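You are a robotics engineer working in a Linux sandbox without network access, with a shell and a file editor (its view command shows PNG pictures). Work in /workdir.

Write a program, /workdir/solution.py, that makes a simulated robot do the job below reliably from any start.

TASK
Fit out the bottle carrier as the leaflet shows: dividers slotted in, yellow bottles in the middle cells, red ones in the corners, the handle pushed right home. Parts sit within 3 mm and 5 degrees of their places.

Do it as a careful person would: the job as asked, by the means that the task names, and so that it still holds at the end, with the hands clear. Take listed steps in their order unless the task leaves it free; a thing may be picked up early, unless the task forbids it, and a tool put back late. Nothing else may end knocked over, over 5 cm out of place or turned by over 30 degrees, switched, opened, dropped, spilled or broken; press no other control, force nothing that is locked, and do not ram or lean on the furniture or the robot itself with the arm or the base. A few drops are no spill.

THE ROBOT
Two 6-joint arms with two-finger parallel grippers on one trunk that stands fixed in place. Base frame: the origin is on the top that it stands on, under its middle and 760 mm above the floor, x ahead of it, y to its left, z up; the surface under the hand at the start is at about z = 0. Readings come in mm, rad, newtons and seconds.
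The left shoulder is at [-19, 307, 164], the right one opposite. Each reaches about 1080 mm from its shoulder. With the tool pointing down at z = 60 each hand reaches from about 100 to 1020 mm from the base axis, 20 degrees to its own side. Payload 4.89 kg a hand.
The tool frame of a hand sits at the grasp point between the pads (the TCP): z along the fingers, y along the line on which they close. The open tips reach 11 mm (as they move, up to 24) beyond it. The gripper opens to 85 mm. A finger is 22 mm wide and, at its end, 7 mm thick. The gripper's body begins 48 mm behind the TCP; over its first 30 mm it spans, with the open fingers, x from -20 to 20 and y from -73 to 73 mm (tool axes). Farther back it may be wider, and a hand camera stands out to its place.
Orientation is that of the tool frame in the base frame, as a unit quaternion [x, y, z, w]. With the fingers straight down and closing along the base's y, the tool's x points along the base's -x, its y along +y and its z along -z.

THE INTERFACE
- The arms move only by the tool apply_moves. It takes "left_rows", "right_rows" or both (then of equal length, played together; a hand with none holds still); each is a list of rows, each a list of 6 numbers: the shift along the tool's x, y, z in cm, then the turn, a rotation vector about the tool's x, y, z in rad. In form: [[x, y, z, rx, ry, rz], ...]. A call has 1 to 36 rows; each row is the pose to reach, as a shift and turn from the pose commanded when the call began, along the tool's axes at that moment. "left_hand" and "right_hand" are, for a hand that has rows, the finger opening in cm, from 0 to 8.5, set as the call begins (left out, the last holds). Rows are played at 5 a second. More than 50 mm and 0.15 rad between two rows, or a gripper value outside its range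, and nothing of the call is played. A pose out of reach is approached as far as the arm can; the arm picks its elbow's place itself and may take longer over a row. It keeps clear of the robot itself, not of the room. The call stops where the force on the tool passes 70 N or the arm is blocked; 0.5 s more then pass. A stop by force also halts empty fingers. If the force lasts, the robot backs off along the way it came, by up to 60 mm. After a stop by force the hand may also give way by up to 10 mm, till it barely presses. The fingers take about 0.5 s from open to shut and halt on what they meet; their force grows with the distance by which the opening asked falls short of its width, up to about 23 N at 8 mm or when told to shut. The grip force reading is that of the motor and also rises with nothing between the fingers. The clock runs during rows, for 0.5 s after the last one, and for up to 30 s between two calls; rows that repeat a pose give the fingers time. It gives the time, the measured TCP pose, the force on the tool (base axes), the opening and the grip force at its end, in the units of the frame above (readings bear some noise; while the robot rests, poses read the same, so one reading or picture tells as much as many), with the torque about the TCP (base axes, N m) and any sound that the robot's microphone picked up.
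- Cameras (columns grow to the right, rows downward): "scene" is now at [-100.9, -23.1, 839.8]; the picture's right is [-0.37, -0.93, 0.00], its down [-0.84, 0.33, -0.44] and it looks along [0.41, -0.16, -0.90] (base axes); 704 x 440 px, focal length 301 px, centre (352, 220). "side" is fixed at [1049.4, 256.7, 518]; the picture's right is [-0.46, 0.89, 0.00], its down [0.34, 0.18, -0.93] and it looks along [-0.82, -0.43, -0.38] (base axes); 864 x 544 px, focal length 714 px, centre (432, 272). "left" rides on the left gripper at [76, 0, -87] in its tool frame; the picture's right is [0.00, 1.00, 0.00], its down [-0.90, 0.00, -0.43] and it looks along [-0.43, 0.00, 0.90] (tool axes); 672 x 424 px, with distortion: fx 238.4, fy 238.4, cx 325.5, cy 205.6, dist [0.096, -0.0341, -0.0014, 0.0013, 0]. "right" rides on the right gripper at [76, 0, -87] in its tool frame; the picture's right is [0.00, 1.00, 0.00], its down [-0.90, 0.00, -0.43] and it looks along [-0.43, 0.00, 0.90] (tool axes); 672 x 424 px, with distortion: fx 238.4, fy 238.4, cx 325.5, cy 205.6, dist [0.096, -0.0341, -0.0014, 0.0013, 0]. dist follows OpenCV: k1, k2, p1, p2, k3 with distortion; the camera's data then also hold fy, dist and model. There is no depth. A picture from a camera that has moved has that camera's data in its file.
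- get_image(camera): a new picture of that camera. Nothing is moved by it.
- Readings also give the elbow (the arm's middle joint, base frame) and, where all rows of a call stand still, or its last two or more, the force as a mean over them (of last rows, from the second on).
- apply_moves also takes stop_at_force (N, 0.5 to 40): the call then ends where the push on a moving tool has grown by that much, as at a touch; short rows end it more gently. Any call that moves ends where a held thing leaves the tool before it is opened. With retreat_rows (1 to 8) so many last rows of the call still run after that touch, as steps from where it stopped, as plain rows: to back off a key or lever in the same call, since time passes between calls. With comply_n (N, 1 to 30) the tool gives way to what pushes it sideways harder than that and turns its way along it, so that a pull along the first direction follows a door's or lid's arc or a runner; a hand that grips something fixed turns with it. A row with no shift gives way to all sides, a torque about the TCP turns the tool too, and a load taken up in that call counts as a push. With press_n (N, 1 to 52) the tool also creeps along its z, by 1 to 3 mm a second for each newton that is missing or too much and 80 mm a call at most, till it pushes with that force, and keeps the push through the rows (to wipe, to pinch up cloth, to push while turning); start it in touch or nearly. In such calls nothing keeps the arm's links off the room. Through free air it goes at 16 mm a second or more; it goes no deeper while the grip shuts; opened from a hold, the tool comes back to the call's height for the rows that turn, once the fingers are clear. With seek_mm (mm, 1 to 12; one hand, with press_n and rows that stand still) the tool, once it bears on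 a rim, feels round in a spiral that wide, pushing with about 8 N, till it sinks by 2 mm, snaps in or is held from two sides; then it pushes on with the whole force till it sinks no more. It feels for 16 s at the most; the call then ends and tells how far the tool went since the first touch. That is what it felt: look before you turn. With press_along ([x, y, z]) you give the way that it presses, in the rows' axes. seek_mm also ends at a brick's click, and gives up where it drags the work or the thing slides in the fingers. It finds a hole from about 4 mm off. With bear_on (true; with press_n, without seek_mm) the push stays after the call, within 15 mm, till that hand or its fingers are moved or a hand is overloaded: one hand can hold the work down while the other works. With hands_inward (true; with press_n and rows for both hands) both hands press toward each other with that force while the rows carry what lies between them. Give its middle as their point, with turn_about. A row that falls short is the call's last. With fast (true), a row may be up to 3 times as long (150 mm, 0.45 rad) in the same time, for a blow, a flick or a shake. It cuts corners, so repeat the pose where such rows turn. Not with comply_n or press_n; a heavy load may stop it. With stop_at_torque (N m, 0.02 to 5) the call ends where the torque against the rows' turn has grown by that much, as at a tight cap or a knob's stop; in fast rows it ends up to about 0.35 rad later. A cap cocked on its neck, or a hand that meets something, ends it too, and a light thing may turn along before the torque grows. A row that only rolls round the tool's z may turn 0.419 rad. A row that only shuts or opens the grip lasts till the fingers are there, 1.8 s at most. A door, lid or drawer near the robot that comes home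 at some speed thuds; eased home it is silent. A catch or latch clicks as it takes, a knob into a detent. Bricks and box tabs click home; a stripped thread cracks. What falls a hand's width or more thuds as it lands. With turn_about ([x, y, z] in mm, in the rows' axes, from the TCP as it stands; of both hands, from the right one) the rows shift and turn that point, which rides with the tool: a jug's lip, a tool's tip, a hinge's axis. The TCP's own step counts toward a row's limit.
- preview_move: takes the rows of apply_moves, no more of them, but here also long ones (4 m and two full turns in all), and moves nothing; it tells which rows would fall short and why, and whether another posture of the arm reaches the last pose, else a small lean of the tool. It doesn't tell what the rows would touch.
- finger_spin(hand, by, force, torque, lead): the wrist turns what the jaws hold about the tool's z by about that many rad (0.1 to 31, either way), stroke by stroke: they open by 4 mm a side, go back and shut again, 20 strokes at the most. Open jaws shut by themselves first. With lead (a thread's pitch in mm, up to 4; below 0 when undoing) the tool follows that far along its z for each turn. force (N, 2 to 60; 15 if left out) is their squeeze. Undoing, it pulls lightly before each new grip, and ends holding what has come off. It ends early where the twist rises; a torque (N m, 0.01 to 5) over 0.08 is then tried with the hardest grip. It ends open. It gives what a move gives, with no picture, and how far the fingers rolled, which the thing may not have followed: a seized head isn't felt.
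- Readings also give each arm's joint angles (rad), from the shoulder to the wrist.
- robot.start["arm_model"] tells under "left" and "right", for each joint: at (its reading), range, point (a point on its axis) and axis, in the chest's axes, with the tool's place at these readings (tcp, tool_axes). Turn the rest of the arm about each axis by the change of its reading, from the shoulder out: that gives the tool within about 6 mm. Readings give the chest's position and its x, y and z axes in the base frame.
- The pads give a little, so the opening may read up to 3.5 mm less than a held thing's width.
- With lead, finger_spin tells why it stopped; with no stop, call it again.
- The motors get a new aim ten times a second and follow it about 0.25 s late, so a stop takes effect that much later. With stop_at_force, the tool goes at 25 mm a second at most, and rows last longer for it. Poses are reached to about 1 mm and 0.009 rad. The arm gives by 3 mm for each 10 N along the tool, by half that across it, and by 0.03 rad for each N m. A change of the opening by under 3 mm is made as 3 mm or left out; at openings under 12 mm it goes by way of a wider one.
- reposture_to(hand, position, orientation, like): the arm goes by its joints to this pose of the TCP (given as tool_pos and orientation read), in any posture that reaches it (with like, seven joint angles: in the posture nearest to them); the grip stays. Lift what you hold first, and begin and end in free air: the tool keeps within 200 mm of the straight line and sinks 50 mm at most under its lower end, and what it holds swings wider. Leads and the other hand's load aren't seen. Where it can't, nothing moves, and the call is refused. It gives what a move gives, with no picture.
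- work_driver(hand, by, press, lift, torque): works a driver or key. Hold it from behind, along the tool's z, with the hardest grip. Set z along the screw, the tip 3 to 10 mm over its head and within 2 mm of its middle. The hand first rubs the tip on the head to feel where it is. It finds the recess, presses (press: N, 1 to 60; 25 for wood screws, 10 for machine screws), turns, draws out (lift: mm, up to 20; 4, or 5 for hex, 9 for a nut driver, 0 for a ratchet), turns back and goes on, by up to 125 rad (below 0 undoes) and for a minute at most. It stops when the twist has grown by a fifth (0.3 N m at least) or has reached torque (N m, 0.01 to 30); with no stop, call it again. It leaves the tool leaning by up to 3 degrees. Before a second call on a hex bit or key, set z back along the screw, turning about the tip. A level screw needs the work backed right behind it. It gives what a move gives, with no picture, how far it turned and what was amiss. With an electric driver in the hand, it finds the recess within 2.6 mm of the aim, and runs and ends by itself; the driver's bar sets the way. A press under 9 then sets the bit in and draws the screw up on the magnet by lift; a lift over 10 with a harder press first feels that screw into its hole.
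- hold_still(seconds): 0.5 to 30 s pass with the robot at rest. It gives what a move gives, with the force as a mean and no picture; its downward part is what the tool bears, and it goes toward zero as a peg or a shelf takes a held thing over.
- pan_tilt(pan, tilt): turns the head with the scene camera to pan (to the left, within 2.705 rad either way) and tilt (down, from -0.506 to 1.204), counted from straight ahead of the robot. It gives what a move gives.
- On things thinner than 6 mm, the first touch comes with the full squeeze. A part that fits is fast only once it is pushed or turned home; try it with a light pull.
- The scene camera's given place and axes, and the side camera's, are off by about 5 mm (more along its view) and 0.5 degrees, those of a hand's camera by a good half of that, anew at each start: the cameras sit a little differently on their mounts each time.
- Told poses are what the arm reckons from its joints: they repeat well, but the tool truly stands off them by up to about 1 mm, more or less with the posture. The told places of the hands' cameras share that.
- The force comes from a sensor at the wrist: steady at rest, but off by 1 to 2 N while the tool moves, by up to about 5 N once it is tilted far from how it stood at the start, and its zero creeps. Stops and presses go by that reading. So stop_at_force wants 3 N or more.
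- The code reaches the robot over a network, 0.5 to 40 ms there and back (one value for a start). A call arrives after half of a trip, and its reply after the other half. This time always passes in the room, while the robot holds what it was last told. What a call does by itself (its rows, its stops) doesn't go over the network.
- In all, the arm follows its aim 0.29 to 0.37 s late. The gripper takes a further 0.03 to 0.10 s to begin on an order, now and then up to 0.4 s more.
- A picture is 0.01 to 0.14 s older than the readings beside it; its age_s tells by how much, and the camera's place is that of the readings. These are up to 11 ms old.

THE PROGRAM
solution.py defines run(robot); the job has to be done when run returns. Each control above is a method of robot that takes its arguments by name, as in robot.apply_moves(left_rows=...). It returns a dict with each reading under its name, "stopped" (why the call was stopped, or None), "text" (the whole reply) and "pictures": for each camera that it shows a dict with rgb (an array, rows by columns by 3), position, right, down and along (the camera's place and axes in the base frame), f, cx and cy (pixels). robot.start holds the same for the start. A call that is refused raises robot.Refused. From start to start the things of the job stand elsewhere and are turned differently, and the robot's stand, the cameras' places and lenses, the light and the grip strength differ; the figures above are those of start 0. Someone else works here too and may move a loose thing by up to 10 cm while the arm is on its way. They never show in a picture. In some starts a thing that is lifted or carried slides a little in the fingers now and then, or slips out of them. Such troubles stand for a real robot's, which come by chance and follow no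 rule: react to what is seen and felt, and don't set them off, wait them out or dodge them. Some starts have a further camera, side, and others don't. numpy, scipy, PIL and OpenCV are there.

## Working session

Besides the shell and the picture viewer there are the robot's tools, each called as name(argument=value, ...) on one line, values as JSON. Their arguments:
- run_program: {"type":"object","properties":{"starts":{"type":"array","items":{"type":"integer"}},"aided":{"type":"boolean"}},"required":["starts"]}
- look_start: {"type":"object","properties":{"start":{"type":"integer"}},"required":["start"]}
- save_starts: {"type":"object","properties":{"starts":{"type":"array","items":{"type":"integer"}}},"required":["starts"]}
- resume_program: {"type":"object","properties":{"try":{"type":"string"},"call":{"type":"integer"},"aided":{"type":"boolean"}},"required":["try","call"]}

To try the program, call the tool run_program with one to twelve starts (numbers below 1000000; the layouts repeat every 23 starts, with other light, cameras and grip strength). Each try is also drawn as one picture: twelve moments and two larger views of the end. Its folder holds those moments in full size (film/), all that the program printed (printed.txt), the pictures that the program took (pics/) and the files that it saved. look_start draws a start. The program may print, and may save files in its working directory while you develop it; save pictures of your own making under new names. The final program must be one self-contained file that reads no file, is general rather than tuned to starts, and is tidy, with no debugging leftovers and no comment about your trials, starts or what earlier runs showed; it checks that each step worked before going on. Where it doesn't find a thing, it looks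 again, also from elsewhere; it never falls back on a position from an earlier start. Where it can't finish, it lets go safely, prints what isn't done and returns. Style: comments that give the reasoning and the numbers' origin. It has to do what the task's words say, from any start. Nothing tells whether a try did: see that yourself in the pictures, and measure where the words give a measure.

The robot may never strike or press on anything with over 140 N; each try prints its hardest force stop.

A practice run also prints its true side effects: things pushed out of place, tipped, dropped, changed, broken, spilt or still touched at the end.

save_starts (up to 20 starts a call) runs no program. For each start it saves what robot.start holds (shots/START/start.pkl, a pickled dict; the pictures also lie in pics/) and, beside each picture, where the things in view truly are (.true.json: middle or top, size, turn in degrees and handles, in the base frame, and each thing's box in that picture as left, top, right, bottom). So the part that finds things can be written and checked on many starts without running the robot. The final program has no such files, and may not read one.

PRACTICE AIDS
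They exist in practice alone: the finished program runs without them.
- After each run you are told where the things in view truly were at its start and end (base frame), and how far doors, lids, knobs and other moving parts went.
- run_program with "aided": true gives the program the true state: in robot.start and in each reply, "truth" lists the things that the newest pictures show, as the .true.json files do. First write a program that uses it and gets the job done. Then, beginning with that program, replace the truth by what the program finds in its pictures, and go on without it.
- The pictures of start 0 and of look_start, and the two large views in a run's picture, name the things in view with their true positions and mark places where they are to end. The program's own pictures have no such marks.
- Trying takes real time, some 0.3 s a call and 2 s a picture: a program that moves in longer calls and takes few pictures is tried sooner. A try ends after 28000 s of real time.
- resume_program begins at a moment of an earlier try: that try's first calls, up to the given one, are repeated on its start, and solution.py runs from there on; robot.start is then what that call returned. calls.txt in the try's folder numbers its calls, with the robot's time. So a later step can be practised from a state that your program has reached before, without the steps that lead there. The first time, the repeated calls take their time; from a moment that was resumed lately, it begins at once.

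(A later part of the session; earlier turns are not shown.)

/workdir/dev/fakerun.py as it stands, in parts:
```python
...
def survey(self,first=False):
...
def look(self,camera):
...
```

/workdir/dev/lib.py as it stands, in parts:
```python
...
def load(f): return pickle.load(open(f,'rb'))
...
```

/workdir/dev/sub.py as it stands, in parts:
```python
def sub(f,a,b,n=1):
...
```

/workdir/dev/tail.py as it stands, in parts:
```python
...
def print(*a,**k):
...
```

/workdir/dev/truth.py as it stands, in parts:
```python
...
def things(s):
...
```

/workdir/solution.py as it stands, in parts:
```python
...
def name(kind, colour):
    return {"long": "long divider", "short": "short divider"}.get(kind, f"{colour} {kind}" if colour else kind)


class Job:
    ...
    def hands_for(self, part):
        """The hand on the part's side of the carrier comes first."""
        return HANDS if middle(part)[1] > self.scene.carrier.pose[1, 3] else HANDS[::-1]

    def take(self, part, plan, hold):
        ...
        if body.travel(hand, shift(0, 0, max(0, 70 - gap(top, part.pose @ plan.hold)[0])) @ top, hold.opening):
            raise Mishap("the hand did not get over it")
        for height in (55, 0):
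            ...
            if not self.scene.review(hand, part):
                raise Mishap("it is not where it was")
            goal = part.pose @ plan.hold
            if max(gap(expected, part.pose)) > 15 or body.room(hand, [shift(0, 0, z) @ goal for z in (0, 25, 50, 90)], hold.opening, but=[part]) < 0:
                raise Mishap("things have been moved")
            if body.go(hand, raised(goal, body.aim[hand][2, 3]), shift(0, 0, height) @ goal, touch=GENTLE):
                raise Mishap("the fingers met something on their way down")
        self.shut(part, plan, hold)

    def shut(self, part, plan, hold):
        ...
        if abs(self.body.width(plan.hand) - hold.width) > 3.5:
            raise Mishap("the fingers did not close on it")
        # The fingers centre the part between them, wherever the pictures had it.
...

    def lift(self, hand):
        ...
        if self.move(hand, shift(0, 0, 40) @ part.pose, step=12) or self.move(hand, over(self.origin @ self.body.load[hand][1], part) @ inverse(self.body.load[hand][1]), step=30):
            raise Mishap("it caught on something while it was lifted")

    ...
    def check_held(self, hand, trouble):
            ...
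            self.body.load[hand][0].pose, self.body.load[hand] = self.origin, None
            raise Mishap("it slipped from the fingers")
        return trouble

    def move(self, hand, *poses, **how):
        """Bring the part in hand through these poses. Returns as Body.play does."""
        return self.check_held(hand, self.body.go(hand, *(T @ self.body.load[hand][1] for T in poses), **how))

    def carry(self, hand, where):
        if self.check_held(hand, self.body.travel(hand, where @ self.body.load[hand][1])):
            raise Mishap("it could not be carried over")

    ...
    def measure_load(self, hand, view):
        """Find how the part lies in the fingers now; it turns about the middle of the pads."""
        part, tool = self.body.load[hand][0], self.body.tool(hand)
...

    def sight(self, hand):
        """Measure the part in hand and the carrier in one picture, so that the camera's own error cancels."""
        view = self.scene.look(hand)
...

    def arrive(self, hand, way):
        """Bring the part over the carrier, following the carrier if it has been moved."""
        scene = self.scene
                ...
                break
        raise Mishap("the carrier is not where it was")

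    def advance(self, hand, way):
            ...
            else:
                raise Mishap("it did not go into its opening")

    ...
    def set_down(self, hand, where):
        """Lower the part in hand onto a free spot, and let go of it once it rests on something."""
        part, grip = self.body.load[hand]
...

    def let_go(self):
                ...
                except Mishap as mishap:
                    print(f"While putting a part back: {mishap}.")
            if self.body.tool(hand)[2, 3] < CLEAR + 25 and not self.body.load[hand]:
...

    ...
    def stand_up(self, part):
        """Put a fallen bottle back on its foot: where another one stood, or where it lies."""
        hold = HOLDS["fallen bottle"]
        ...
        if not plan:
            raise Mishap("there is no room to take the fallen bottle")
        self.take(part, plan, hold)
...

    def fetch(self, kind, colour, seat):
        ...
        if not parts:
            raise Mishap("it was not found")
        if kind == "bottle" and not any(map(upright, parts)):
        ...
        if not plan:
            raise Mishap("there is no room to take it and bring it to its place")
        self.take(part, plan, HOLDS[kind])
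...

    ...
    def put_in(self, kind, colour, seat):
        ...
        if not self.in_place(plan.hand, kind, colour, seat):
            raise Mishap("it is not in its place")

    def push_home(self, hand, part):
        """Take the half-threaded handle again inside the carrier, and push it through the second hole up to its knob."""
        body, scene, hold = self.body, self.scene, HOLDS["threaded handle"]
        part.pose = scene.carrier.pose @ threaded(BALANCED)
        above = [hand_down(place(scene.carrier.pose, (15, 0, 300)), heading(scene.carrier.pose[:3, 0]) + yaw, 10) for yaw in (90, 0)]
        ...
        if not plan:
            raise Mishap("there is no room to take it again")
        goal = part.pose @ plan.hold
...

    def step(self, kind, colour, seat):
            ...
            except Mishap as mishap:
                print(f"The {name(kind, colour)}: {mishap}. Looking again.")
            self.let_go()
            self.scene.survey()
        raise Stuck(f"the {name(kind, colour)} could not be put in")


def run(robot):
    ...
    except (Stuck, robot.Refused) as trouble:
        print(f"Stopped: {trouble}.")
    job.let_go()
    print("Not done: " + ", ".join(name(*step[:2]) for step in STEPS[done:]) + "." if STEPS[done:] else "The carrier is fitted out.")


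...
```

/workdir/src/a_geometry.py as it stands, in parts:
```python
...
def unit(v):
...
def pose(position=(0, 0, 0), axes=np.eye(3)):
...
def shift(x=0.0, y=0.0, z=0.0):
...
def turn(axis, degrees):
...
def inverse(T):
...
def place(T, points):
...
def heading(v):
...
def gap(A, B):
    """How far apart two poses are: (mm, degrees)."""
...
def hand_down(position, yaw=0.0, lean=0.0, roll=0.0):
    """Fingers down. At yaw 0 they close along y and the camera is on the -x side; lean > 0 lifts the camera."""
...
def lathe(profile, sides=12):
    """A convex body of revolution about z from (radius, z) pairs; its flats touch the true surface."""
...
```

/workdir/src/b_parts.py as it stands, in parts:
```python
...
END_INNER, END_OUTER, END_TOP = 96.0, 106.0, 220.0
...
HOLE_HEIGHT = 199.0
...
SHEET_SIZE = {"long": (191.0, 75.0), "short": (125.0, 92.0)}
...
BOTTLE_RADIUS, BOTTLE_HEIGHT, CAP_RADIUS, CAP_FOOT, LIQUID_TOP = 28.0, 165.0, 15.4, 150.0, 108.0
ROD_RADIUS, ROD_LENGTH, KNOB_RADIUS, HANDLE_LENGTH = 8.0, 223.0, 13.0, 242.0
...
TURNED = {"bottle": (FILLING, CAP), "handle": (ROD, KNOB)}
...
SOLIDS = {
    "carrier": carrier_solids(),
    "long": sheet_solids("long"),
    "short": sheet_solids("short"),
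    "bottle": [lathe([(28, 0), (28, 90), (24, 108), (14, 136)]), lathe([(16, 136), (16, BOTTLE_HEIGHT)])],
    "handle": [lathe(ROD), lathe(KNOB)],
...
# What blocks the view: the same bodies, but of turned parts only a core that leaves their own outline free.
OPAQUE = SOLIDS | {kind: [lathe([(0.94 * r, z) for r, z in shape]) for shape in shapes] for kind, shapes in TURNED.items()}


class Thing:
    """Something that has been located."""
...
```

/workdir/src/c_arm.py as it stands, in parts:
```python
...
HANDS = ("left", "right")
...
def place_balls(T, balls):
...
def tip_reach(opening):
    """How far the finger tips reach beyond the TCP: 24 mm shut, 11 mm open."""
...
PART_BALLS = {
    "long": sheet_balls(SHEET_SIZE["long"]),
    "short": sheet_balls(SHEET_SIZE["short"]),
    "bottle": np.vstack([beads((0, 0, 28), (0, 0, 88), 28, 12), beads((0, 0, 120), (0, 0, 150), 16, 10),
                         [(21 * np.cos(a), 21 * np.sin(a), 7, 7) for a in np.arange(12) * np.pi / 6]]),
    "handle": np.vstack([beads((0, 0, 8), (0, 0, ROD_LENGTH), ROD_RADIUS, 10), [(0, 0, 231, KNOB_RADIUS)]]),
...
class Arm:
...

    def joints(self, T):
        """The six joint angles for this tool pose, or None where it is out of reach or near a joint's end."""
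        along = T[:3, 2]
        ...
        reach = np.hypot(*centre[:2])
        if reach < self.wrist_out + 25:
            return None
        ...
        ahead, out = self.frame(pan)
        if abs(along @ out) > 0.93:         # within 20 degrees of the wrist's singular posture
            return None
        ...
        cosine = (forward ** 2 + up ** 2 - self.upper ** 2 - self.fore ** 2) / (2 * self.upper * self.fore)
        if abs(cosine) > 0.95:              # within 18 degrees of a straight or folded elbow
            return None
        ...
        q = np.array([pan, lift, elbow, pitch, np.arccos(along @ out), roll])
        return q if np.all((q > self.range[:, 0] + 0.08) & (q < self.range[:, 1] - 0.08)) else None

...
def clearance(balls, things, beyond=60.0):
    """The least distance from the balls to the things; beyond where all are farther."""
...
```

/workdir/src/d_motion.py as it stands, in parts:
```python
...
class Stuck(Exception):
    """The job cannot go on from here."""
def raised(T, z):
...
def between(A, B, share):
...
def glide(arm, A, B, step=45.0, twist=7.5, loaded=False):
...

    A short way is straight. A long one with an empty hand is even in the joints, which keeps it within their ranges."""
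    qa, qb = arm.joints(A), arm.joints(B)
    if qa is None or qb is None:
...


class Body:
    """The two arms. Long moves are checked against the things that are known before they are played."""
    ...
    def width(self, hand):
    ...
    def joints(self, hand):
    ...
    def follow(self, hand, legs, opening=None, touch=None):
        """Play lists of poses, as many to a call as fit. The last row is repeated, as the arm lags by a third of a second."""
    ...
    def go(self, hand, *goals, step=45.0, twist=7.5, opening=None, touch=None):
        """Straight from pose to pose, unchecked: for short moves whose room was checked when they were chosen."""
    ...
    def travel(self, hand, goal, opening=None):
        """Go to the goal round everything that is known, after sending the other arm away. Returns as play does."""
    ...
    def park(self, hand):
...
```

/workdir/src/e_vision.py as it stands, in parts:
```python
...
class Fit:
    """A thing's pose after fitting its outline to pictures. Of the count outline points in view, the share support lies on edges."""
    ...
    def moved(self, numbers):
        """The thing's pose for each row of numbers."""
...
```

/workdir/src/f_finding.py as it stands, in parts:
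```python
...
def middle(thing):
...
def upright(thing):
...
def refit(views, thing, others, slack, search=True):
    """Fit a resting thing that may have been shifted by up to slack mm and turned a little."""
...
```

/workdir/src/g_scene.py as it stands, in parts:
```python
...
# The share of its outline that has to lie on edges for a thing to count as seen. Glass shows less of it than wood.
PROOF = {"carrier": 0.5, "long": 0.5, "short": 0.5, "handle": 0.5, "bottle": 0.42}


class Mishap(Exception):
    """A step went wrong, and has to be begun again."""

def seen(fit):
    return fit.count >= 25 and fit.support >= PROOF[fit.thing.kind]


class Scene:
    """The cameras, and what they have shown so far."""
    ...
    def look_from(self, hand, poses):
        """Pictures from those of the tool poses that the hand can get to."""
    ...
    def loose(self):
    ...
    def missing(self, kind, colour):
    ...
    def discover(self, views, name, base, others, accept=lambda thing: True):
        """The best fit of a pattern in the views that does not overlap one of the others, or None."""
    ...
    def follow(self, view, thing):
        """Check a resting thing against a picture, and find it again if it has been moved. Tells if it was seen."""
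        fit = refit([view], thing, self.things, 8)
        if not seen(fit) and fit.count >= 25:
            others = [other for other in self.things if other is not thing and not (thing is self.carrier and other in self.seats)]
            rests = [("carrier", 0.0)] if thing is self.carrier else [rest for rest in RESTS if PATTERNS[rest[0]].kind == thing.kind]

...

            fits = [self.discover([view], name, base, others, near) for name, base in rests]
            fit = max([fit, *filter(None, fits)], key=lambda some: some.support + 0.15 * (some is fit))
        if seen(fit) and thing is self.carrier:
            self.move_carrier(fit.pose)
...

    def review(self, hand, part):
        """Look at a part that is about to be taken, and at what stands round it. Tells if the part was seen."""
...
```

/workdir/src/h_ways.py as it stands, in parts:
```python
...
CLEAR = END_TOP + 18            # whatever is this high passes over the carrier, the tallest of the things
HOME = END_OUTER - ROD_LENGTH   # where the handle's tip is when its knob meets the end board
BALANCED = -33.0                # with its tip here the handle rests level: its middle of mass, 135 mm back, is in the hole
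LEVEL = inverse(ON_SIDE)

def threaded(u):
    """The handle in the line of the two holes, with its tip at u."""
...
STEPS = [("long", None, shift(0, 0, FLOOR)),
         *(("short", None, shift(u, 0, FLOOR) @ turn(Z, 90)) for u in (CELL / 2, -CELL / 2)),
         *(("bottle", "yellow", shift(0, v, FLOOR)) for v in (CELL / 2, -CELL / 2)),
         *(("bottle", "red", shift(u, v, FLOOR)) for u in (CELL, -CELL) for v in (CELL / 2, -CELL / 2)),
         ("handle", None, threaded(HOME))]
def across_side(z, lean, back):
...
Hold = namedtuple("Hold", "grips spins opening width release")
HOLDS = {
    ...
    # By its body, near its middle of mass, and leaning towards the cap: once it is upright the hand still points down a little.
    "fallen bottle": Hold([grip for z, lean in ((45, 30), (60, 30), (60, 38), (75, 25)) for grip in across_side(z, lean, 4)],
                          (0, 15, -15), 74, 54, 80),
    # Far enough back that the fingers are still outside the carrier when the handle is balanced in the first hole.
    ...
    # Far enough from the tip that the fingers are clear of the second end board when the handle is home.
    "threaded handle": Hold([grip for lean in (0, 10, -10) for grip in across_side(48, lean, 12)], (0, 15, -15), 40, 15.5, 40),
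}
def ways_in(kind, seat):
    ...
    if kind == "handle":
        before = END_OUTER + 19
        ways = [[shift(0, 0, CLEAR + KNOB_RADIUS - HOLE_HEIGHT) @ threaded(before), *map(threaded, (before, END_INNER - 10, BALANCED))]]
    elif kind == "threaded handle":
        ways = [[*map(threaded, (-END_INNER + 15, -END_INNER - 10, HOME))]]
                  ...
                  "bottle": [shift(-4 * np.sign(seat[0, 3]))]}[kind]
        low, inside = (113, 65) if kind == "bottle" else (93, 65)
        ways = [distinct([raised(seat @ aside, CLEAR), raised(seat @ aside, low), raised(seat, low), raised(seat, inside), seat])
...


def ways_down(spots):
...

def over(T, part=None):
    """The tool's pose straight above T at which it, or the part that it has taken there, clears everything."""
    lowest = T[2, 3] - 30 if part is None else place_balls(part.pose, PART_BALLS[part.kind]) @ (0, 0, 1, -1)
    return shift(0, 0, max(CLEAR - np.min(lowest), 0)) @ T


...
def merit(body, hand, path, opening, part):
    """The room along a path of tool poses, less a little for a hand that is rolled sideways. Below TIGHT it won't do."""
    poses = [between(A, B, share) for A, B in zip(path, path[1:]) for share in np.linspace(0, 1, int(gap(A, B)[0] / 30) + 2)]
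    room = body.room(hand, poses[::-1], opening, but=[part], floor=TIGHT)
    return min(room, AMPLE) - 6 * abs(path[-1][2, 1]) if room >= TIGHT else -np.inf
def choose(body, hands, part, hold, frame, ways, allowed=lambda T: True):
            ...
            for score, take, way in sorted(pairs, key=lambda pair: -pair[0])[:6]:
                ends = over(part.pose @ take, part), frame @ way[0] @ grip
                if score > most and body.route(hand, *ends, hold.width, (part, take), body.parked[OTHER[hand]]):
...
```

```bash
cd /workdir/dev; cat sub.py; cat > /tmp/e.py <<'EOF'
from sub import sub
# --- parts
sub('b_parts.py','''OPAQUE = SOLIDS | {kind: [lathe([(0.94 * r, z) for r, z in shape]) for shape in shapes] for kind, shapes in TURNED.items()}
''','''OPAQUE = SOLIDS | {kind: [lathe([(0.94 * r, z) for r, z in shape]) for shape in shapes] for kind, shapes in TURNED.items()}
OPAQUE["mast"] = SOLIDS["mast"][:1]     # only its foot, as the head's camera sits on its top
''')
# --- arm
sub('c_arm.py','''    def joints(self, T):
        """The six joint angles for this tool pose, or None where it is out of reach or near a joint's end."""''',
'''    def joints(self, T, spare=0.4):
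        """The six joint angles for this tool pose, or None where it is out of reach or near a joint's end.

        spare scales the margins: plans ask for all of them, so that small corrections later stay within reach."""''')
sub('c_arm.py','if reach < self.wrist_out + 25:','if reach < self.wrist_out + 25 * spare:')
sub('c_arm.py','if abs(along @ out) > 0.93:         # within 20 degrees of the wrist\'s singular posture','if abs(along @ out) > 1 - 0.07 * spare:     # up to 20 degrees from the wrist\'s singular posture')
sub('c_arm.py','if abs(cosine) > 0.95:              # within 18 degrees of a straight or folded elbow','if abs(cosine) > 1 - 0.05 * spare:          # up to 18 degrees from a straight or folded elbow')
sub('c_arm.py','(q > self.range[:, 0] + 0.08) & (q < self.range[:, 1] - 0.08)','(q > self.range[:, 0] + 0.08 * spare) & (q < self.range[:, 1] - 0.08 * spare)')
sub('d_motion.py','qa, qb = arm.joints(A), arm.joints(B)','qa, qb = arm.joints(A), arm.joints(B, spare=0.7)')
# --- ways
sub('h_ways.py','''BALANCED = -33.0                # with its tip here the handle rests level: its middle of mass, 135 mm back, is in the hole
''','''# With its tip here the handle's middle of mass, 135 mm back, is in the outer half of the first hole. If it tips
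# at all, its tip goes up, away from the bottles' caps.
BALANCED = -31.0
''')
sub('h_ways.py','''    "fallen bottle": Hold([grip for z, lean in ((45, 30), (60, 30), (60, 38), (75, 25)) for grip in across_side(z, lean, 4)],
                          (0, 15, -15), 74, 54, 80),''','''    "fallen bottle": Hold([grip for z, lean in ((45, 30), (60, 30), (60, 38), (75, 25)) for grip in across_side(z, lean, 8)],
                          (0, 12, -12), 68, 54, 80),''')
sub('h_ways.py','''    "threaded handle": Hold([grip for lean in (0, 10, -10) for grip in across_side(48, lean, 12)], (0, 15, -15), 40, 15.5, 40),''',
'''    "threaded handle": Hold([grip for lean, back in ((0, 12), (10, 12), (-10, 12), (0, 17)) for grip in across_side(48, lean, back)],
                            (0, 15, -15), 32, 15.5, 32),''')
sub('h_ways.py','''        before = END_OUTER + 19
        ways = [[shift(0, 0, CLEAR + KNOB_RADIUS - HOLE_HEIGHT) @ threaded(before), *map(threaded, (before, END_INNER - 10, BALANCED))]]
''','''        # It starts high over the carrier, since from before the hole the hand's camera sees neither hole nor carrier.
        before, high = END_OUTER + 15, CLEAR + KNOB_RADIUS
        ways = [[raised(threaded(-60), high + 30), raised(threaded(before), high), *map(threaded, (before, END_INNER - 10, BALANCED))]]
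''')
sub('h_ways.py','low, inside = (113, 65) if kind == "bottle" else (93, 65)','low, inside = (113, 65) if kind == "bottle" else (93, 70)')
sub('h_ways.py','''def over(T, part=None):
    """The tool's pose straight above T at which it, or the part that it has taken there, clears everything."""
    lowest = T[2, 3] - 30 if part is None else place_balls(part.pose, PART_BALLS[part.kind]) @ (0, 0, 1, -1)
    return shift(0, 0, max(CLEAR - np.min(lowest), 0)) @ T
''','''def over(T, least=0):
    """The tool's pose straight above T, and at least so much, at which the finger tips clear everything."""
    return raised(T, max(T[2, 3] + least, CLEAR + 30))


def aloft(kind, T):
    """A part's pose straight above T at which it clears everything."""
    lowest = (place_balls(T, PART_BALLS[kind]) @ (0, 0, 1, -1)).min()
    return shift(0, 0, max(CLEAR - lowest, 0)) @ T
''')
sub('h_ways.py','''    poses = [between(A, B, share) for A, B in zip(path, path[1:]) for share in np.linspace(0, 1, int(gap(A, B)[0] / 30) + 2)]
''','''    if any(body.arms[hand].joints(T, spare=1) is None for T in path):
        return -np.inf
    poses = [between(A, B, share) for A, B in zip(path, path[1:]) for share in np.linspace(0, 1, int(gap(A, B)[0] / 30) + 2)]
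''')
sub('h_ways.py','ends = over(part.pose @ take, part), frame @ way[0] @ grip','ends = aloft(part.kind, part.pose) @ take, frame @ way[0] @ grip')
# --- scene
sub('g_scene.py','''PROOF = {"carrier": 0.5, "long": 0.5, "short": 0.5, "handle": 0.5, "bottle": 0.42}
''','''PROOF = {"carrier": 0.45, "long": 0.5, "short": 0.5, "handle": 0.45, "bottle": 0.42}
''')
sub('g_scene.py','''def seen(fit):
    return fit.count >= 25 and fit.support >= PROOF[fit.thing.kind]
''','''def in_view(fit):
    """Whether enough of a thing's outline is in the picture to judge it by: 100 mm of a part's, 400 mm of the carrier's."""
    return fit.count >= (100 if fit.thing.kind == "carrier" else 25)


def seen(fit):
    return in_view(fit) and fit.support >= PROOF[fit.thing.kind]


def likelier(known, other, margin):
    """Of two fits the first, which is nearer to what was known before, unless the other one is clearly better."""
    return other if other and other.support > known.support + margin else known
''')
sub('g_scene.py','''        fit = refit([view], thing, self.things, 8)
        if not seen(fit) and fit.count >= 25:
''','''        fit = likelier(refit([view], thing, self.things, 1.5, search=False), refit([view], thing, self.things, 8), 0.06)
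        # Shifted along its length, a thing still lays much of its outline on edges; so a narrow pass is doubted, too.
        if in_view(fit) and fit.support < PROOF[thing.kind] + 0.12:
''')
sub('g_scene.py','''            fits = [self.discover([view], name, base, others, near) for name, base in rests]
            fit = max([fit, *filter(None, fits)], key=lambda some: some.support + 0.15 * (some is fit))
''','''            for name, base in rests:
                fit = likelier(fit, self.discover([view], name, base, others, near), 0.12)
''')
EOF
PYTHONPATH=. python /tmp/e.py
cat > /workdir/src/i_job.py <<'EOF'
# ------------------------------------------------------------------ the job

ATTEMPTS = 5
GENTLE, FIRM = 8.0, 20.0        # N; the force sensor is off by up to 5 N while the arm moves
# How far a part may lie otherwise in the fingers, along and about the tool's axes: if it has not slid, if it has,
# and if it has slid far. The flat pads fix three of the six.
SLIDES = [(2, 0.8, 3, 0.5, 3, 0.4), (6, 0.8, 10, 0.5, 8, 0.4), (15, 0.8, 20, 0.5, 20, 0.4)]
# The width of a part's opening beyond its own, which is the stride of a search for it, and how far off (mm, degrees)
# the part may be measured though it is where it should be. Along their axes turned parts are measured badly.
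STRIDE = {"long": 1.0, "short": 1.0, "bottle": 2.0, "handle": 3.0}
LEEWAY = {"long": (2.5, 2), "short": (2.5, 2), "bottle": (8, 4), "handle": (6, 4)}
# The tries at one leg of a way: strides aside along the part's x and y, and the force at which it stops. A divider
# whose corner lands on a wall turns in the fingers from about 6 N on.
TRIES = [(0, 0, 6), (1, 0, 6), (-1, 0, 6), (0, 1, 7), (0, -1, 7), (2, 0, 7), (-2, 0, 7), (0, 0, 12)]


def name(kind, colour):
    return f"{kind} divider" if kind in SHEET_SIZE else f"{colour} {kind}" if colour else kind


class Job:
    def __init__(self, robot):
        self.body = Body(robot)
        self.scene = Scene(self.body)
        self.origin = None      # where the part in hand was taken from
        self.spots = []         # where bottles have stood: known to be flat

    # ---------------------------------------------------------- taking a part

    def hands_for(self, part):
        """The hand on the part's side of the carrier comes first."""
        return HANDS if middle(part)[1] > self.scene.carrier.pose[1, 3] else HANDS[::-1]

    def take(self, part, plan, hold):
        """Come down on a part in two stages with a look before each, as it may have been moved, and lift it."""
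        body, hand = self.body, plan.hand
        if body.travel(hand, over(part.pose @ plan.hold, 70), hold.opening):
            raise Mishap("the hand did not get over it")
        for height in (55, 0):
            expected = part.pose
            if not self.scene.review(hand, part):
                raise Mishap("it is not where it was")
            goal = part.pose @ plan.hold
            room = body.room(hand, [shift(0, 0, z) @ goal for z in (0, 25, 50, 90)], hold.opening, but=[part])
            if max(gap(expected, part.pose)) > 15 or room < 0:
                raise Mishap("things have been moved")
            if body.go(hand, raised(goal, body.aim[hand][2, 3]), shift(0, 0, height) @ goal, touch=GENTLE):
                raise Mishap("the fingers met something on their way down")
        self.shut(part, plan, hold)
        # Slowly at first, out of the clips or from between the neighbours.
        if self.move(hand, shift(0, 0, 40) @ self.origin, step=12) or self.move(hand, aloft(part.kind, self.origin), step=30):
            raise Mishap("it caught on something while it was lifted")

    def shut(self, part, plan, hold):
        self.body.grip(plan.hand, 0)
        if abs(self.body.width(plan.hand) - hold.width) > 3.5:
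            raise Mishap("the fingers did not close on it")
        # The fingers centre the part between them, wherever the pictures had it.
        self.body.load[plan.hand], self.origin = (part, plan.hold), part.pose

    # ---------------------------------------------------------- carrying it

    def check_held(self, hand, trouble):
        if trouble == "lost" or self.body.width(hand) < 2.5:
            self.body.load[hand][0].pose, self.body.load[hand] = self.origin, None
            raise Mishap("it slipped from the fingers")
        return trouble

    def move(self, hand, *poses, **how):
        """Bring the part in hand through these poses. Returns as Body.play does."""
        return self.check_held(hand, self.body.go(hand, *(T @ self.body.load[hand][1] for T in poses), **how))

    def carry(self, hand, where):
        if self.check_held(hand, self.body.travel(hand, where @ self.body.load[hand][1])):
            raise Mishap("it could not be carried over")

    def held_pose(self, hand):
        return self.body.tool(hand) @ inverse(self.body.load[hand][1])

    def measure_load(self, hand, view):
        """Find how the part lies in the fingers now; it turns about the middle of the pads."""
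        part, tool = self.body.load[hand][0], self.body.tool(hand)
        fit = partial(Fit, [view], part, self.scene.things, pivot=tool @ shift(0, 0, 8))
        best = likelier(fit(SLIDES[0], search=False), fit(SLIDES[1]), 0.05)
        if best.support < PROOF[part.kind] + 0.1:
            best = likelier(best, fit(SLIDES[2]), 0.08)
        if seen(best):
            part.pose = best.pose
            self.body.load[hand] = (part, inverse(best.pose) @ tool)

    def sight(self, hand):
        """Measure the part in hand and the carrier in one picture, so that the camera's own error cancels."""
        view = self.scene.look(hand)
        self.measure_load(hand, view)
        return self.scene.follow(view, self.scene.carrier)

    def arrive(self, hand, way):
        """Bring the part over the carrier, following the carrier if it has been moved."""
        carrier = self.scene.carrier
        for _ in range(3):
            expected = carrier.pose
            self.carry(hand, expected @ way[0])
            if not self.sight(hand):
                self.move(hand, shift(0, 0, 100) @ expected @ way[0])
                self.sight(hand)
            elif max(gap(expected, carrier.pose)) < 6:
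                return
            part, grip = self.body.load[hand]
            if self.body.room(hand, [carrier.pose @ T @ grip for T in way], self.body.width(hand), but=[part]) < 0:
                break
        raise Mishap("the carrier is not where it was")

    def leg(self, hand, start, goal, home):
        """One leg of a way, checked by sight. If the part is stopped short, it is drawn back and tried a little aside.

        A leg that brings the part home is firmer, and creeps on past its goal until it meets the stop."""
        part, carrier = self.body.load[hand][0], self.scene.carrier
        line = [between(start, goal, share) for share in np.linspace(0, 1, 41)]
        past = pose((LEEWAY[part.kind][0] + 2) * unit((goal - start)[:3, 3])) @ goal
        for attempt, (x, y, force) in enumerate(TRIES):
            frame, aside = carrier.pose, shift(STRIDE[part.kind] * x, STRIDE[part.kind] * y)
            if attempt:
                self.move(hand, frame @ start @ aside, touch=FIRM, twist=4)
            if not self.move(hand, frame @ start @ aside, frame @ goal @ aside, touch=force * (1 + home), twist=4) and home:
                self.move(hand, frame @ past @ aside, step=2, touch=GENTLE)
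            self.sight(hand)
            if max(gap(frame, carrier.pose)) > 15:
                raise Mishap("the carrier has been moved")
            if np.all(np.less(gap(carrier.pose @ goal @ aside, part.pose), LEEWAY[part.kind])):
                return
            reached = min(line, key=lambda T: sum(gap(carrier.pose @ T, part.pose)))
            start = next(T for T in line if sum(gap(T, reached)) < 14)
        raise Mishap("it did not go into its opening")

    def advance(self, hand, way, home):
        """Along a way in the carrier's frame; if that fails, out again along it."""
        for k in range(1, len(way)):
            frame = self.scene.carrier.pose
            try:
                self.leg(hand, way[k - 1], way[k], home and k == len(way) - 1)
            except Mishap:
                if self.body.load[hand]:
                    self.move(hand, *(frame @ T for T in way[k - 1::-1]), touch=FIRM, twist=4)
                raise

    # ---------------------------------------------------------- letting go of it

    def release(self, hand, opening):
        part = self.body.load[hand][0]
        part.pose, self.body.load[hand] = self.held_pose(hand), None
        self.body.grip(hand, opening)

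    def rise(self, hand):
        self.body.go(hand, over(self.body.aim[hand], 30), step=25)

    def set_down(self, hand, where):
        """Lower the part in hand onto a free spot, and let go of it once it rests on something."""
        self.carry(hand, aloft(self.body.load[hand][0].kind, where))
        for height in (25, -8):
            self.measure_load(hand, self.scene.look(hand))
            if self.move(hand, raised(where, self.held_pose(hand)[2, 3]), shift(0, 0, height) @ where, touch=GENTLE):
                break
        self.release(hand, min(self.body.width(hand) + 25, 85))
        # Back along the fingers first: a leaning hand would brush the part if it went straight up.
        self.body.go(hand, self.body.aim[hand] @ shift(0, 0, -60), step=20)
        self.rise(hand)

    def let_go(self):
        """Put back whatever is in a hand, or else down where the hand is, and lift both hands clear."""
        for hand in HANDS:
            for back in (True, False):
                try:
                    if self.body.load[hand]:
                        here = self.held_pose(hand)
                        self.move(hand, aloft(self.body.load[hand][0].kind, here), step=20)
                        self.set_down(hand, self.origin if back else raised(here, self.origin[2, 3]))
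                except Mishap as mishap:
                    print(f"While putting a part back: {mishap}.")
            if self.body.tool(hand)[2, 3] < CLEAR + 25 and not self.body.load[hand]:
                self.body.grip(hand, min(self.body.width(hand) + 15, 85))
                self.rise(hand)

    # ---------------------------------------------------------- the steps

    def stand_up(self, part):
        """Put a fallen bottle back on its foot: where another one stood, or where it lies."""
        hold = HOLDS["fallen bottle"]
        here = place(part.pose, (0, 0, 50)) - BOTTLE_RADIUS * Z
        others = [thing for thing in self.body.things if thing is not part]
        spots = [spot for spot in [*self.spots, here] if clearance(PART_BALLS["bottle"] + (*spot, 0), others) > 15]
        # The wrist keeps to the robot's side, since what stands beyond the parts, like the leaflet, has not been measured.
        for spin in sorted(hold.spins, key=lambda spin: -(part.pose @ turn(Z, spin) @ hold.grips[0])[0, 2]):
            _, plan = choose(self.body, self.hands_for(part), part, hold._replace(spins=[spin]), np.eye(4), ways_down(spots),
                             allowed=lambda T: T[0, 2] > -0.1)
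            if plan:
                self.take(part, plan, hold)
                self.origin = plan.way[-1]
                return self.set_down(plan.hand, plan.way[-1])
        raise Mishap("there is no room to take the fallen bottle")

    def pick(self, kind, colour, seat):
        """The handiest loose part of its sort, and a plan to bring it to its seat."""
        carrier = self.scene.carrier
        parts = [part for part in self.scene.loose() if (part.kind, part.colour) == (kind, colour)]
        if not parts:
            raise Mishap("it was not found")
        if kind == "bottle" and not any(map(upright, parts)):
            self.stand_up(parts[0])
        most, best = -np.inf, None
        for part in sorted(parts, key=lambda part: np.linalg.norm(middle(part) - middle(carrier))):
            if most < AMPLE - 3 and (kind != "bottle" or upright(part)):
                score, plan = choose(self.body, self.hands_for(part), part, HOLDS[kind], carrier.pose, ways_in(kind, seat))
                if score > most:
                    most, best = score, (part, plan)
        if not best:
            raise Mishap("there is no room to take it and bring it to its place")
        return best

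    def put_in(self, kind, colour, seat):
        """Bring a part into its seat, or the handle half way. Returns the hand that did it."""
        part, plan = self.pick(kind, colour, seat)
        self.take(part, plan, HOLDS[kind])
        if kind == "bottle":
            self.spots.append(self.origin[:3, 3])
        self.arrive(plan.hand, plan.way)
        self.advance(plan.hand, plan.way, home=kind != "handle")
        self.release(plan.hand, HOLDS[kind].release)
        self.rise(plan.hand)
        self.body.things.remove(part)
        return plan.hand

    def press(self, hand, spot, force):
        """Press on a spot with shut fingers. Tells how far above it they came to rest, or None if there is no room."""
        body = self.body
        pads = [spot @ hand_down((0, 0, tip_reach(0)), yaw) for yaw in range(0, 360, 30)]
        pads = [T for T in pads if body.room(hand, [shift(0, 0, z) @ T for z in (10, 60, 140)], 0) > 5]
        pad = min(pads, key=lambda T: abs(body.arms[hand].joints(T)[5] - body.joints(hand)[5]), default=None)
        if pad is None or body.travel(hand, over(pad), 0):
            return None
        body.go(hand, shift(0, 0, -6) @ pad, touch=force)
        height = body.tool(hand)[2, 3] - pad[2, 3]
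        self.rise(hand)
        return height

    def press_down(self, hand, kind, seat):
        """Feel for a divider's top in its middle. One that is wedged too high is pressed at both ends, which frees it."""
        length, height = SHEET_SIZE[kind]
        for share, force in ((0, 12), (0.35, 25), (-0.35, 25), (0, 30)):
            high = self.press(hand, self.scene.carrier.pose @ seat @ shift(share * length, 0, height), force)
            if share == 0 and high is not None and high < 2:
                return high > -3
        raise Mishap("it is stuck above its place")

    def overlooks(self):
        """Tool poses high over the carrier, across it and along it."""
        where = self.scene.carrier.pose
        return [hand_down(place(where, (15, 0, 300)), heading(where[:3, 0]) + yaw, 10) for yaw in (90, 0)]

    def push_home(self, hand):
        """Take the half-threaded handle again inside the carrier, and push it through the second hole up to its knob.

        Tells whether it was found in the first hole."""
        body, scene, hold = self.body, self.scene, HOLDS["threaded handle"]
        views = scene.look_from(hand, self.overlooks())
        if not views or not scene.follow(views[0], scene.carrier):
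            raise Mishap("the carrier is not where it was")
        # It may have tipped in the hole, whose play allows 10 degrees, and after a mishap it may be anywhere along it.
        hole = scene.carrier.pose @ shift((END_INNER + END_OUTER) / 2, 0, HOLE_HEIGHT)
        fit = max((Fit(views, Thing("handle", scene.carrier.pose @ threaded(u)), scene.things, (20, 1, 1, 0, 11, 11), hole)
                   for u in (BALANCED + 40, BALANCED, BALANCED - 40, HOME + 10)), key=lambda fit: fit.support)
        if not seen(fit):
            return False
        part, tip = Thing("handle", fit.pose), place(inverse(scene.carrier.pose), fit.pose[:3, 3])[0]
        _, plan = choose(body, [hand], part, hold, scene.carrier.pose, ways_in("threaded handle", None))
        if not plan:
            raise Mishap("there is no room to take it again")
        goal = part.pose @ plan.hold
        if body.travel(hand, shift(0, 0, 70) @ goal, hold.opening) or body.go(hand, goal, touch=GENTLE):
            raise Mishap("the fingers met something on their way down")
        self.shut(part, plan, hold)
        level = shift(max(tip, HOME + 2) - plan.way[0][0, 3]) @ plan.way[0]
        try:
            self.advance(hand, [level, *(T for T in plan.way if T[0, 3] < level[0, 3])], home=True)
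        finally:
            if body.load[hand]:
                self.release(hand, hold.release)
                self.rise(hand)
        return True

    def shows(self, hand, part):
        """Whether a part is seen in its seat: from where the hand is, or else from over the carrier."""
        scene, seat = self.scene, inverse(self.scene.carrier.pose) @ part.pose
        for T in (None, *self.overlooks()):
            if T is None or not self.body.travel(hand, T):
                view = scene.look(hand)
                scene.follow(view, scene.carrier)
                part.pose = scene.carrier.pose @ seat
                fit = Fit([view], part, scene.things, (5, 5, 5, 0, 0, 0), pose(middle(part)))
                # A bottle has 2 mm of play each way in its cell, and the measurement about 1 mm.
                if seen(fit) and np.linalg.norm((fit.pose - part.pose)[:2, 3]) < (4.5 if part.kind == "bottle" else 2.5):
                    return True
        return False

    def settle(self, hand, kind, colour, seat):
        """Finish a part that is in or on its seat, and check it. Tells whether it is in its place now."""
        part = Thing(kind, self.scene.carrier.pose @ seat, colour)
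        if kind in SHEET_SIZE:
            there = self.press_down(hand, kind, seat)
        else:
            there = (kind == "bottle" or self.push_home(hand)) and self.shows(hand, part)
        if there:
            self.scene.things.append(part)
            self.scene.seats[part] = seat
        return there

    def step(self, kind, colour, seat):
        for attempt in range(ATTEMPTS):
            try:
                # A part that is gone after a mishap may have got into its seat all the same.
                if attempt and self.scene.missing(kind, colour) and self.settle("left", kind, colour, seat):
                    return
                if self.settle(self.put_in(kind, colour, seat), kind, colour, seat):
                    return
                raise Mishap("it is not in its place")
            except (Mishap, self.body.robot.Refused) as mishap:
                print(f"The {name(kind, colour)}: {mishap}. Looking again.")
            self.let_go()
            self.scene.survey()
        raise Stuck(f"the {name(kind, colour)} could not be put in")


def run(robot):
    job = Job(robot)
    left = list(STEPS)
    try:
        job.scene.survey(first=True)
        while left:
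            job.step(*left[0])
            left.pop(0)
        for hand in HANDS:
            job.body.park(hand)
    except (Stuck, robot.Refused) as trouble:
        print(f"Stopped: {trouble}.")
        job.let_go()
    print("Not done: " + ", ".join(name(*step[:2]) for step in left) + "." if left else "The carrier is fitted out.")
EOF
cd /workdir; cat dev/fakerun.py; cat dev/fake.py | head -80
```

```text
def sub(f,a,b,n=1):
    f='/workdir/'+f; s=open(f).read(); assert s.count(a)>=1,(f,a); open(f,'w').write(s.replace(a,b,n))
import sys,time,io,contextlib,numpy as np
sys.path.insert(0,'/workdir/dev')
import lib,types,truth,pickle
from lib import *
class Fake:
    class Refused(Exception): pass
    def __init__(s,n):
        s.start=pickle.load(open(f'/workdir/shots/{n}/start.pkl','rb')); s.now=dict(s.start); s.now['text']=''; s.now['stopped']=None
        s.b=Body(s); s.T={h:s.b.tool(h) for h in HANDS}; s.t=0; s.calls=0; s.n=n; s.w=10
    def set(s,h,T):
        s.T[h]=T; q=s.b.arms[h].joints(T); assert q is not None
        s.now=dict(s.now); s.now[h+'_tool_pos']=T[:3,3].round(1).tolist(); s.now[h+'_orientation']=Rotation.from_matrix(T[:3,:3]).as_quat().tolist(); s.now[h+'_joint angles']=np.insert(q,2,0).tolist(); s.now['t']=round(s.t,1)
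    def apply_moves(s,**a):
        h='left' if 'left_rows' in a else 'right'; rows=a[h+'_rows']; assert 1<=len(rows)<=36
        P=np.eye(4); s.calls+=1
        for r in rows:
            Q=pose(np.array(r[:3])*10,rotation(r[3:])); d,g=gap(P,Q); assert d<=50 and g<=8.59,(d,g); P=Q
            s.t+=max(.2,d/25 if 'stop_at_force' in a else 0)
        s.t+=.5; s.set(h,s.T[h]@P)
        if h+'_hand' in a: assert 0<=a[h+'_hand']<=8.5; s.now[h+'_width']=a[h+'_hand']*10 or s.w
        return s.now
    def reposture_to(s,hand,position,orientation,like): s.set(hand,pose(position,Rotation.from_quat(orientation).as_matrix())); return s.now
    def pan_tilt(s,**a): return s.now
LOG=[]
def survey(self,first=False):
    r=self.body.robot
    if not first: raise Stuck('resurvey')
    T=truth.things(r.n); th=true_things(T)
    for t in th:
        if t.kind=='bottle' and t.t['tilt']>45: t.pose=pose(t.t['centre'])@turn(Z,{6:-72,15:49}[r.n%23])@shift(-82.5)@ON_SIDE
    if not any(t.kind=='carrier' for t in th): th.append(Thing('carrier',pose((225,{228:-117,278:-67,328:-17}[[int(t['centre'][1]) for t in T if 'carafe' in t['name']][0]],0))@turn(Z,-90)))
    self.look_down(); self.things+=th; self.carrier=[t for t in th if t.kind=='carrier'][0]; self.move_carrier(self.carrier.pose)
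    for hand in('right','left'):
        a=len(self.look_from(hand,[hand_down(self.carrier.pose[:3,3]+290*Z,SIDE[hand]*yaw,10) for yaw in (0,90,-90)])),len(self.look_from(hand,self.lookouts(hand,False)))
        if a!=(3,2): LOG.append(('views',hand,a))
def look(self,camera):
    for hand,load in self.body.load.items():
        if load: load[0].pose=self.body.tool(hand)@inverse(load[1])
Scene.survey=survey; Scene.look=look; Scene.follow=lambda *a:True
class F:
    def __init__(s,views,thing,*a,**k): s.thing=thing; s.pose=thing.pose; s.support=1; s.count=99
lib.Fit=F
_shut=Job.shut
def shut(self,part,plan,hold): self.body.robot.w=hold.width; _shut(self,part,plan,hold)
Job.shut=shut
_press=Job.press_down
def press(self,*a): c=self.body.robot.calls; _press(self,*a); return self.body.robot.calls>c
Job.press_down=press
_ch=lib.choose
def ch(body,hands,part,*a,**k):
    r=_ch(body,hands,part,*a,**k); LOG.append(f"{part.kind[0]}{r[1].hand[0].upper() if r[1] else ''}{r[0]:.0f}"+(f"/{angle_between((part.pose@r[1].hold)[:3,2],-Z):.0f}" if r[1] else '')); return r
lib.choose=ch
if __name__=='__main__':
  for n in map(int,sys.argv[1:]):
    f=Fake(n); t=time.time(); o=io.StringIO(); LOG.clear()
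    with contextlib.redirect_stdout(o): run(f)
    print(n,'t',round(f.t),'calls',f.calls,'cpu',round(time.time()-t),*LOG,o.getvalue().replace('\n',' | '),flush=True)
"""Kinematic stand-in for the robot: checks row limits and planning without physics."""
import pickle,sys,time,numpy as np
sys.path.insert(0,'/workdir/dev'); sys.path.insert(0,'/workdir')
import truth
import solution as S
class Fake:
    class Refused(Exception): pass
    def __init__(s,n):
        s.start=pickle.load(open(f'/workdir/shots/{n}/start.pkl','rb')); s.start['truth']=truth.things(n); s.now=dict(s.start); s.now['text']=''; s.now['stopped']=None
        s.b=S.Body(s); s.T={h:s.b.tool(h) for h in S.HANDS}; s.t=0; s.calls=0
    def set(s,h,T):
        s.T[h]=T; q=s.b.arms[h].joints(T); assert q is not None
        s.now=dict(s.now); s.now[h+'_tool_pos']=T[:3,3].round(1).tolist(); s.now[h+'_orientation']=S.Rotation.from_matrix(T[:3,:3]).as_quat().tolist(); s.now[h+'_joint angles']=np.insert(q,2,0).tolist(); s.now['t']=round(s.t,1)
    def apply_moves(s,**a):
        h='left' if 'left_rows' in a else 'right'; rows=a[h+'_rows']; assert 1<=len(rows)<=36
        P=np.eye(4); s.calls+=1
        for r in rows:
            Q=S.pose(np.array(r[:3])*10,S.rotation(r[3:])); d,g=S.gap(P,Q); assert d<=50 and g<=8.59,(d,g); P=Q
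            s.t+=max(.2,d/25 if 'stop_at_force' in a else 0)
        s.t+=.5; s.set(h,s.T[h]@P)
        if h+'_hand' in a: s.now[h+'_width']=a[h+'_hand']*10 or 10
        return s.now
    def reposture_to(s,hand,position,orientation,like): s.set(hand,S.pose(position,S.Rotation.from_quat(orientation).as_matrix())); return s.now
    def pan_tilt(s,**a): return s.nowTraceback (most recent call last):
  File "/tmp/e.py", line 3, in <module>
    sub('b_parts.py','''OPAQUE = SOLIDS | {kind: [lathe([(0.94 * r, z) for r, z in shape]) for shape in shapes] for kind, shapes in TURNED.items()}
    ~~~^^^^^^^^^^^^^^^^^^^^^^^^^^^^^^^^^^^^^^^^^^^^^^^^^^^^^^^^^^^^^^^^^^^^^^^^^^^^^^^^^^^^^^^^^^^^^^^^^^^^^^^^^^^^^^^^^^^^^^^^^^^^^^^^^^^^^^^^^^^^
    ''','''OPAQUE = SOLIDS | {kind: [lathe([(0.94 * r, z) for r, z in shape]) for shape in shapes] for kind, shapes in TURNED.items()}
    ^^^^^^^^^^^^^^^^^^^^^^^^^^^^^^^^^^^^^^^^^^^^^^^^^^^^^^^^^^^^^^^^^^^^^^^^^^^^^^^^^^^^^^^^^^^^^^^^^^^^^^^^^^^^^^^^^^^^^^^^^^^^^^^^^^
    OPAQUE["mast"] = SOLIDS["mast"][:1]     # only its foot, as the head's camera sits on its top
    ^^^^^^^^^^^^^^^^^^^^^^^^^^^^^^^^^^^^^^^^^^^^^^^^^^^^^^^^^^^^^^^^^^^^^^^^^^^^^^^^^^^^^^^^^^^^^
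    ''')
    ^^^^
  File "/workdir/dev/sub.py", line 2, in sub
    f='/workdir/'+f; s=open(f).read(); assert s.count(a)>=1,(f,a); open(f,'w').write(s.replace(a,b,n))
                       ~~~~^^^
FileNotFoundError: [Errno 2] No such file or directory: '/workdir/b_parts.py'
```

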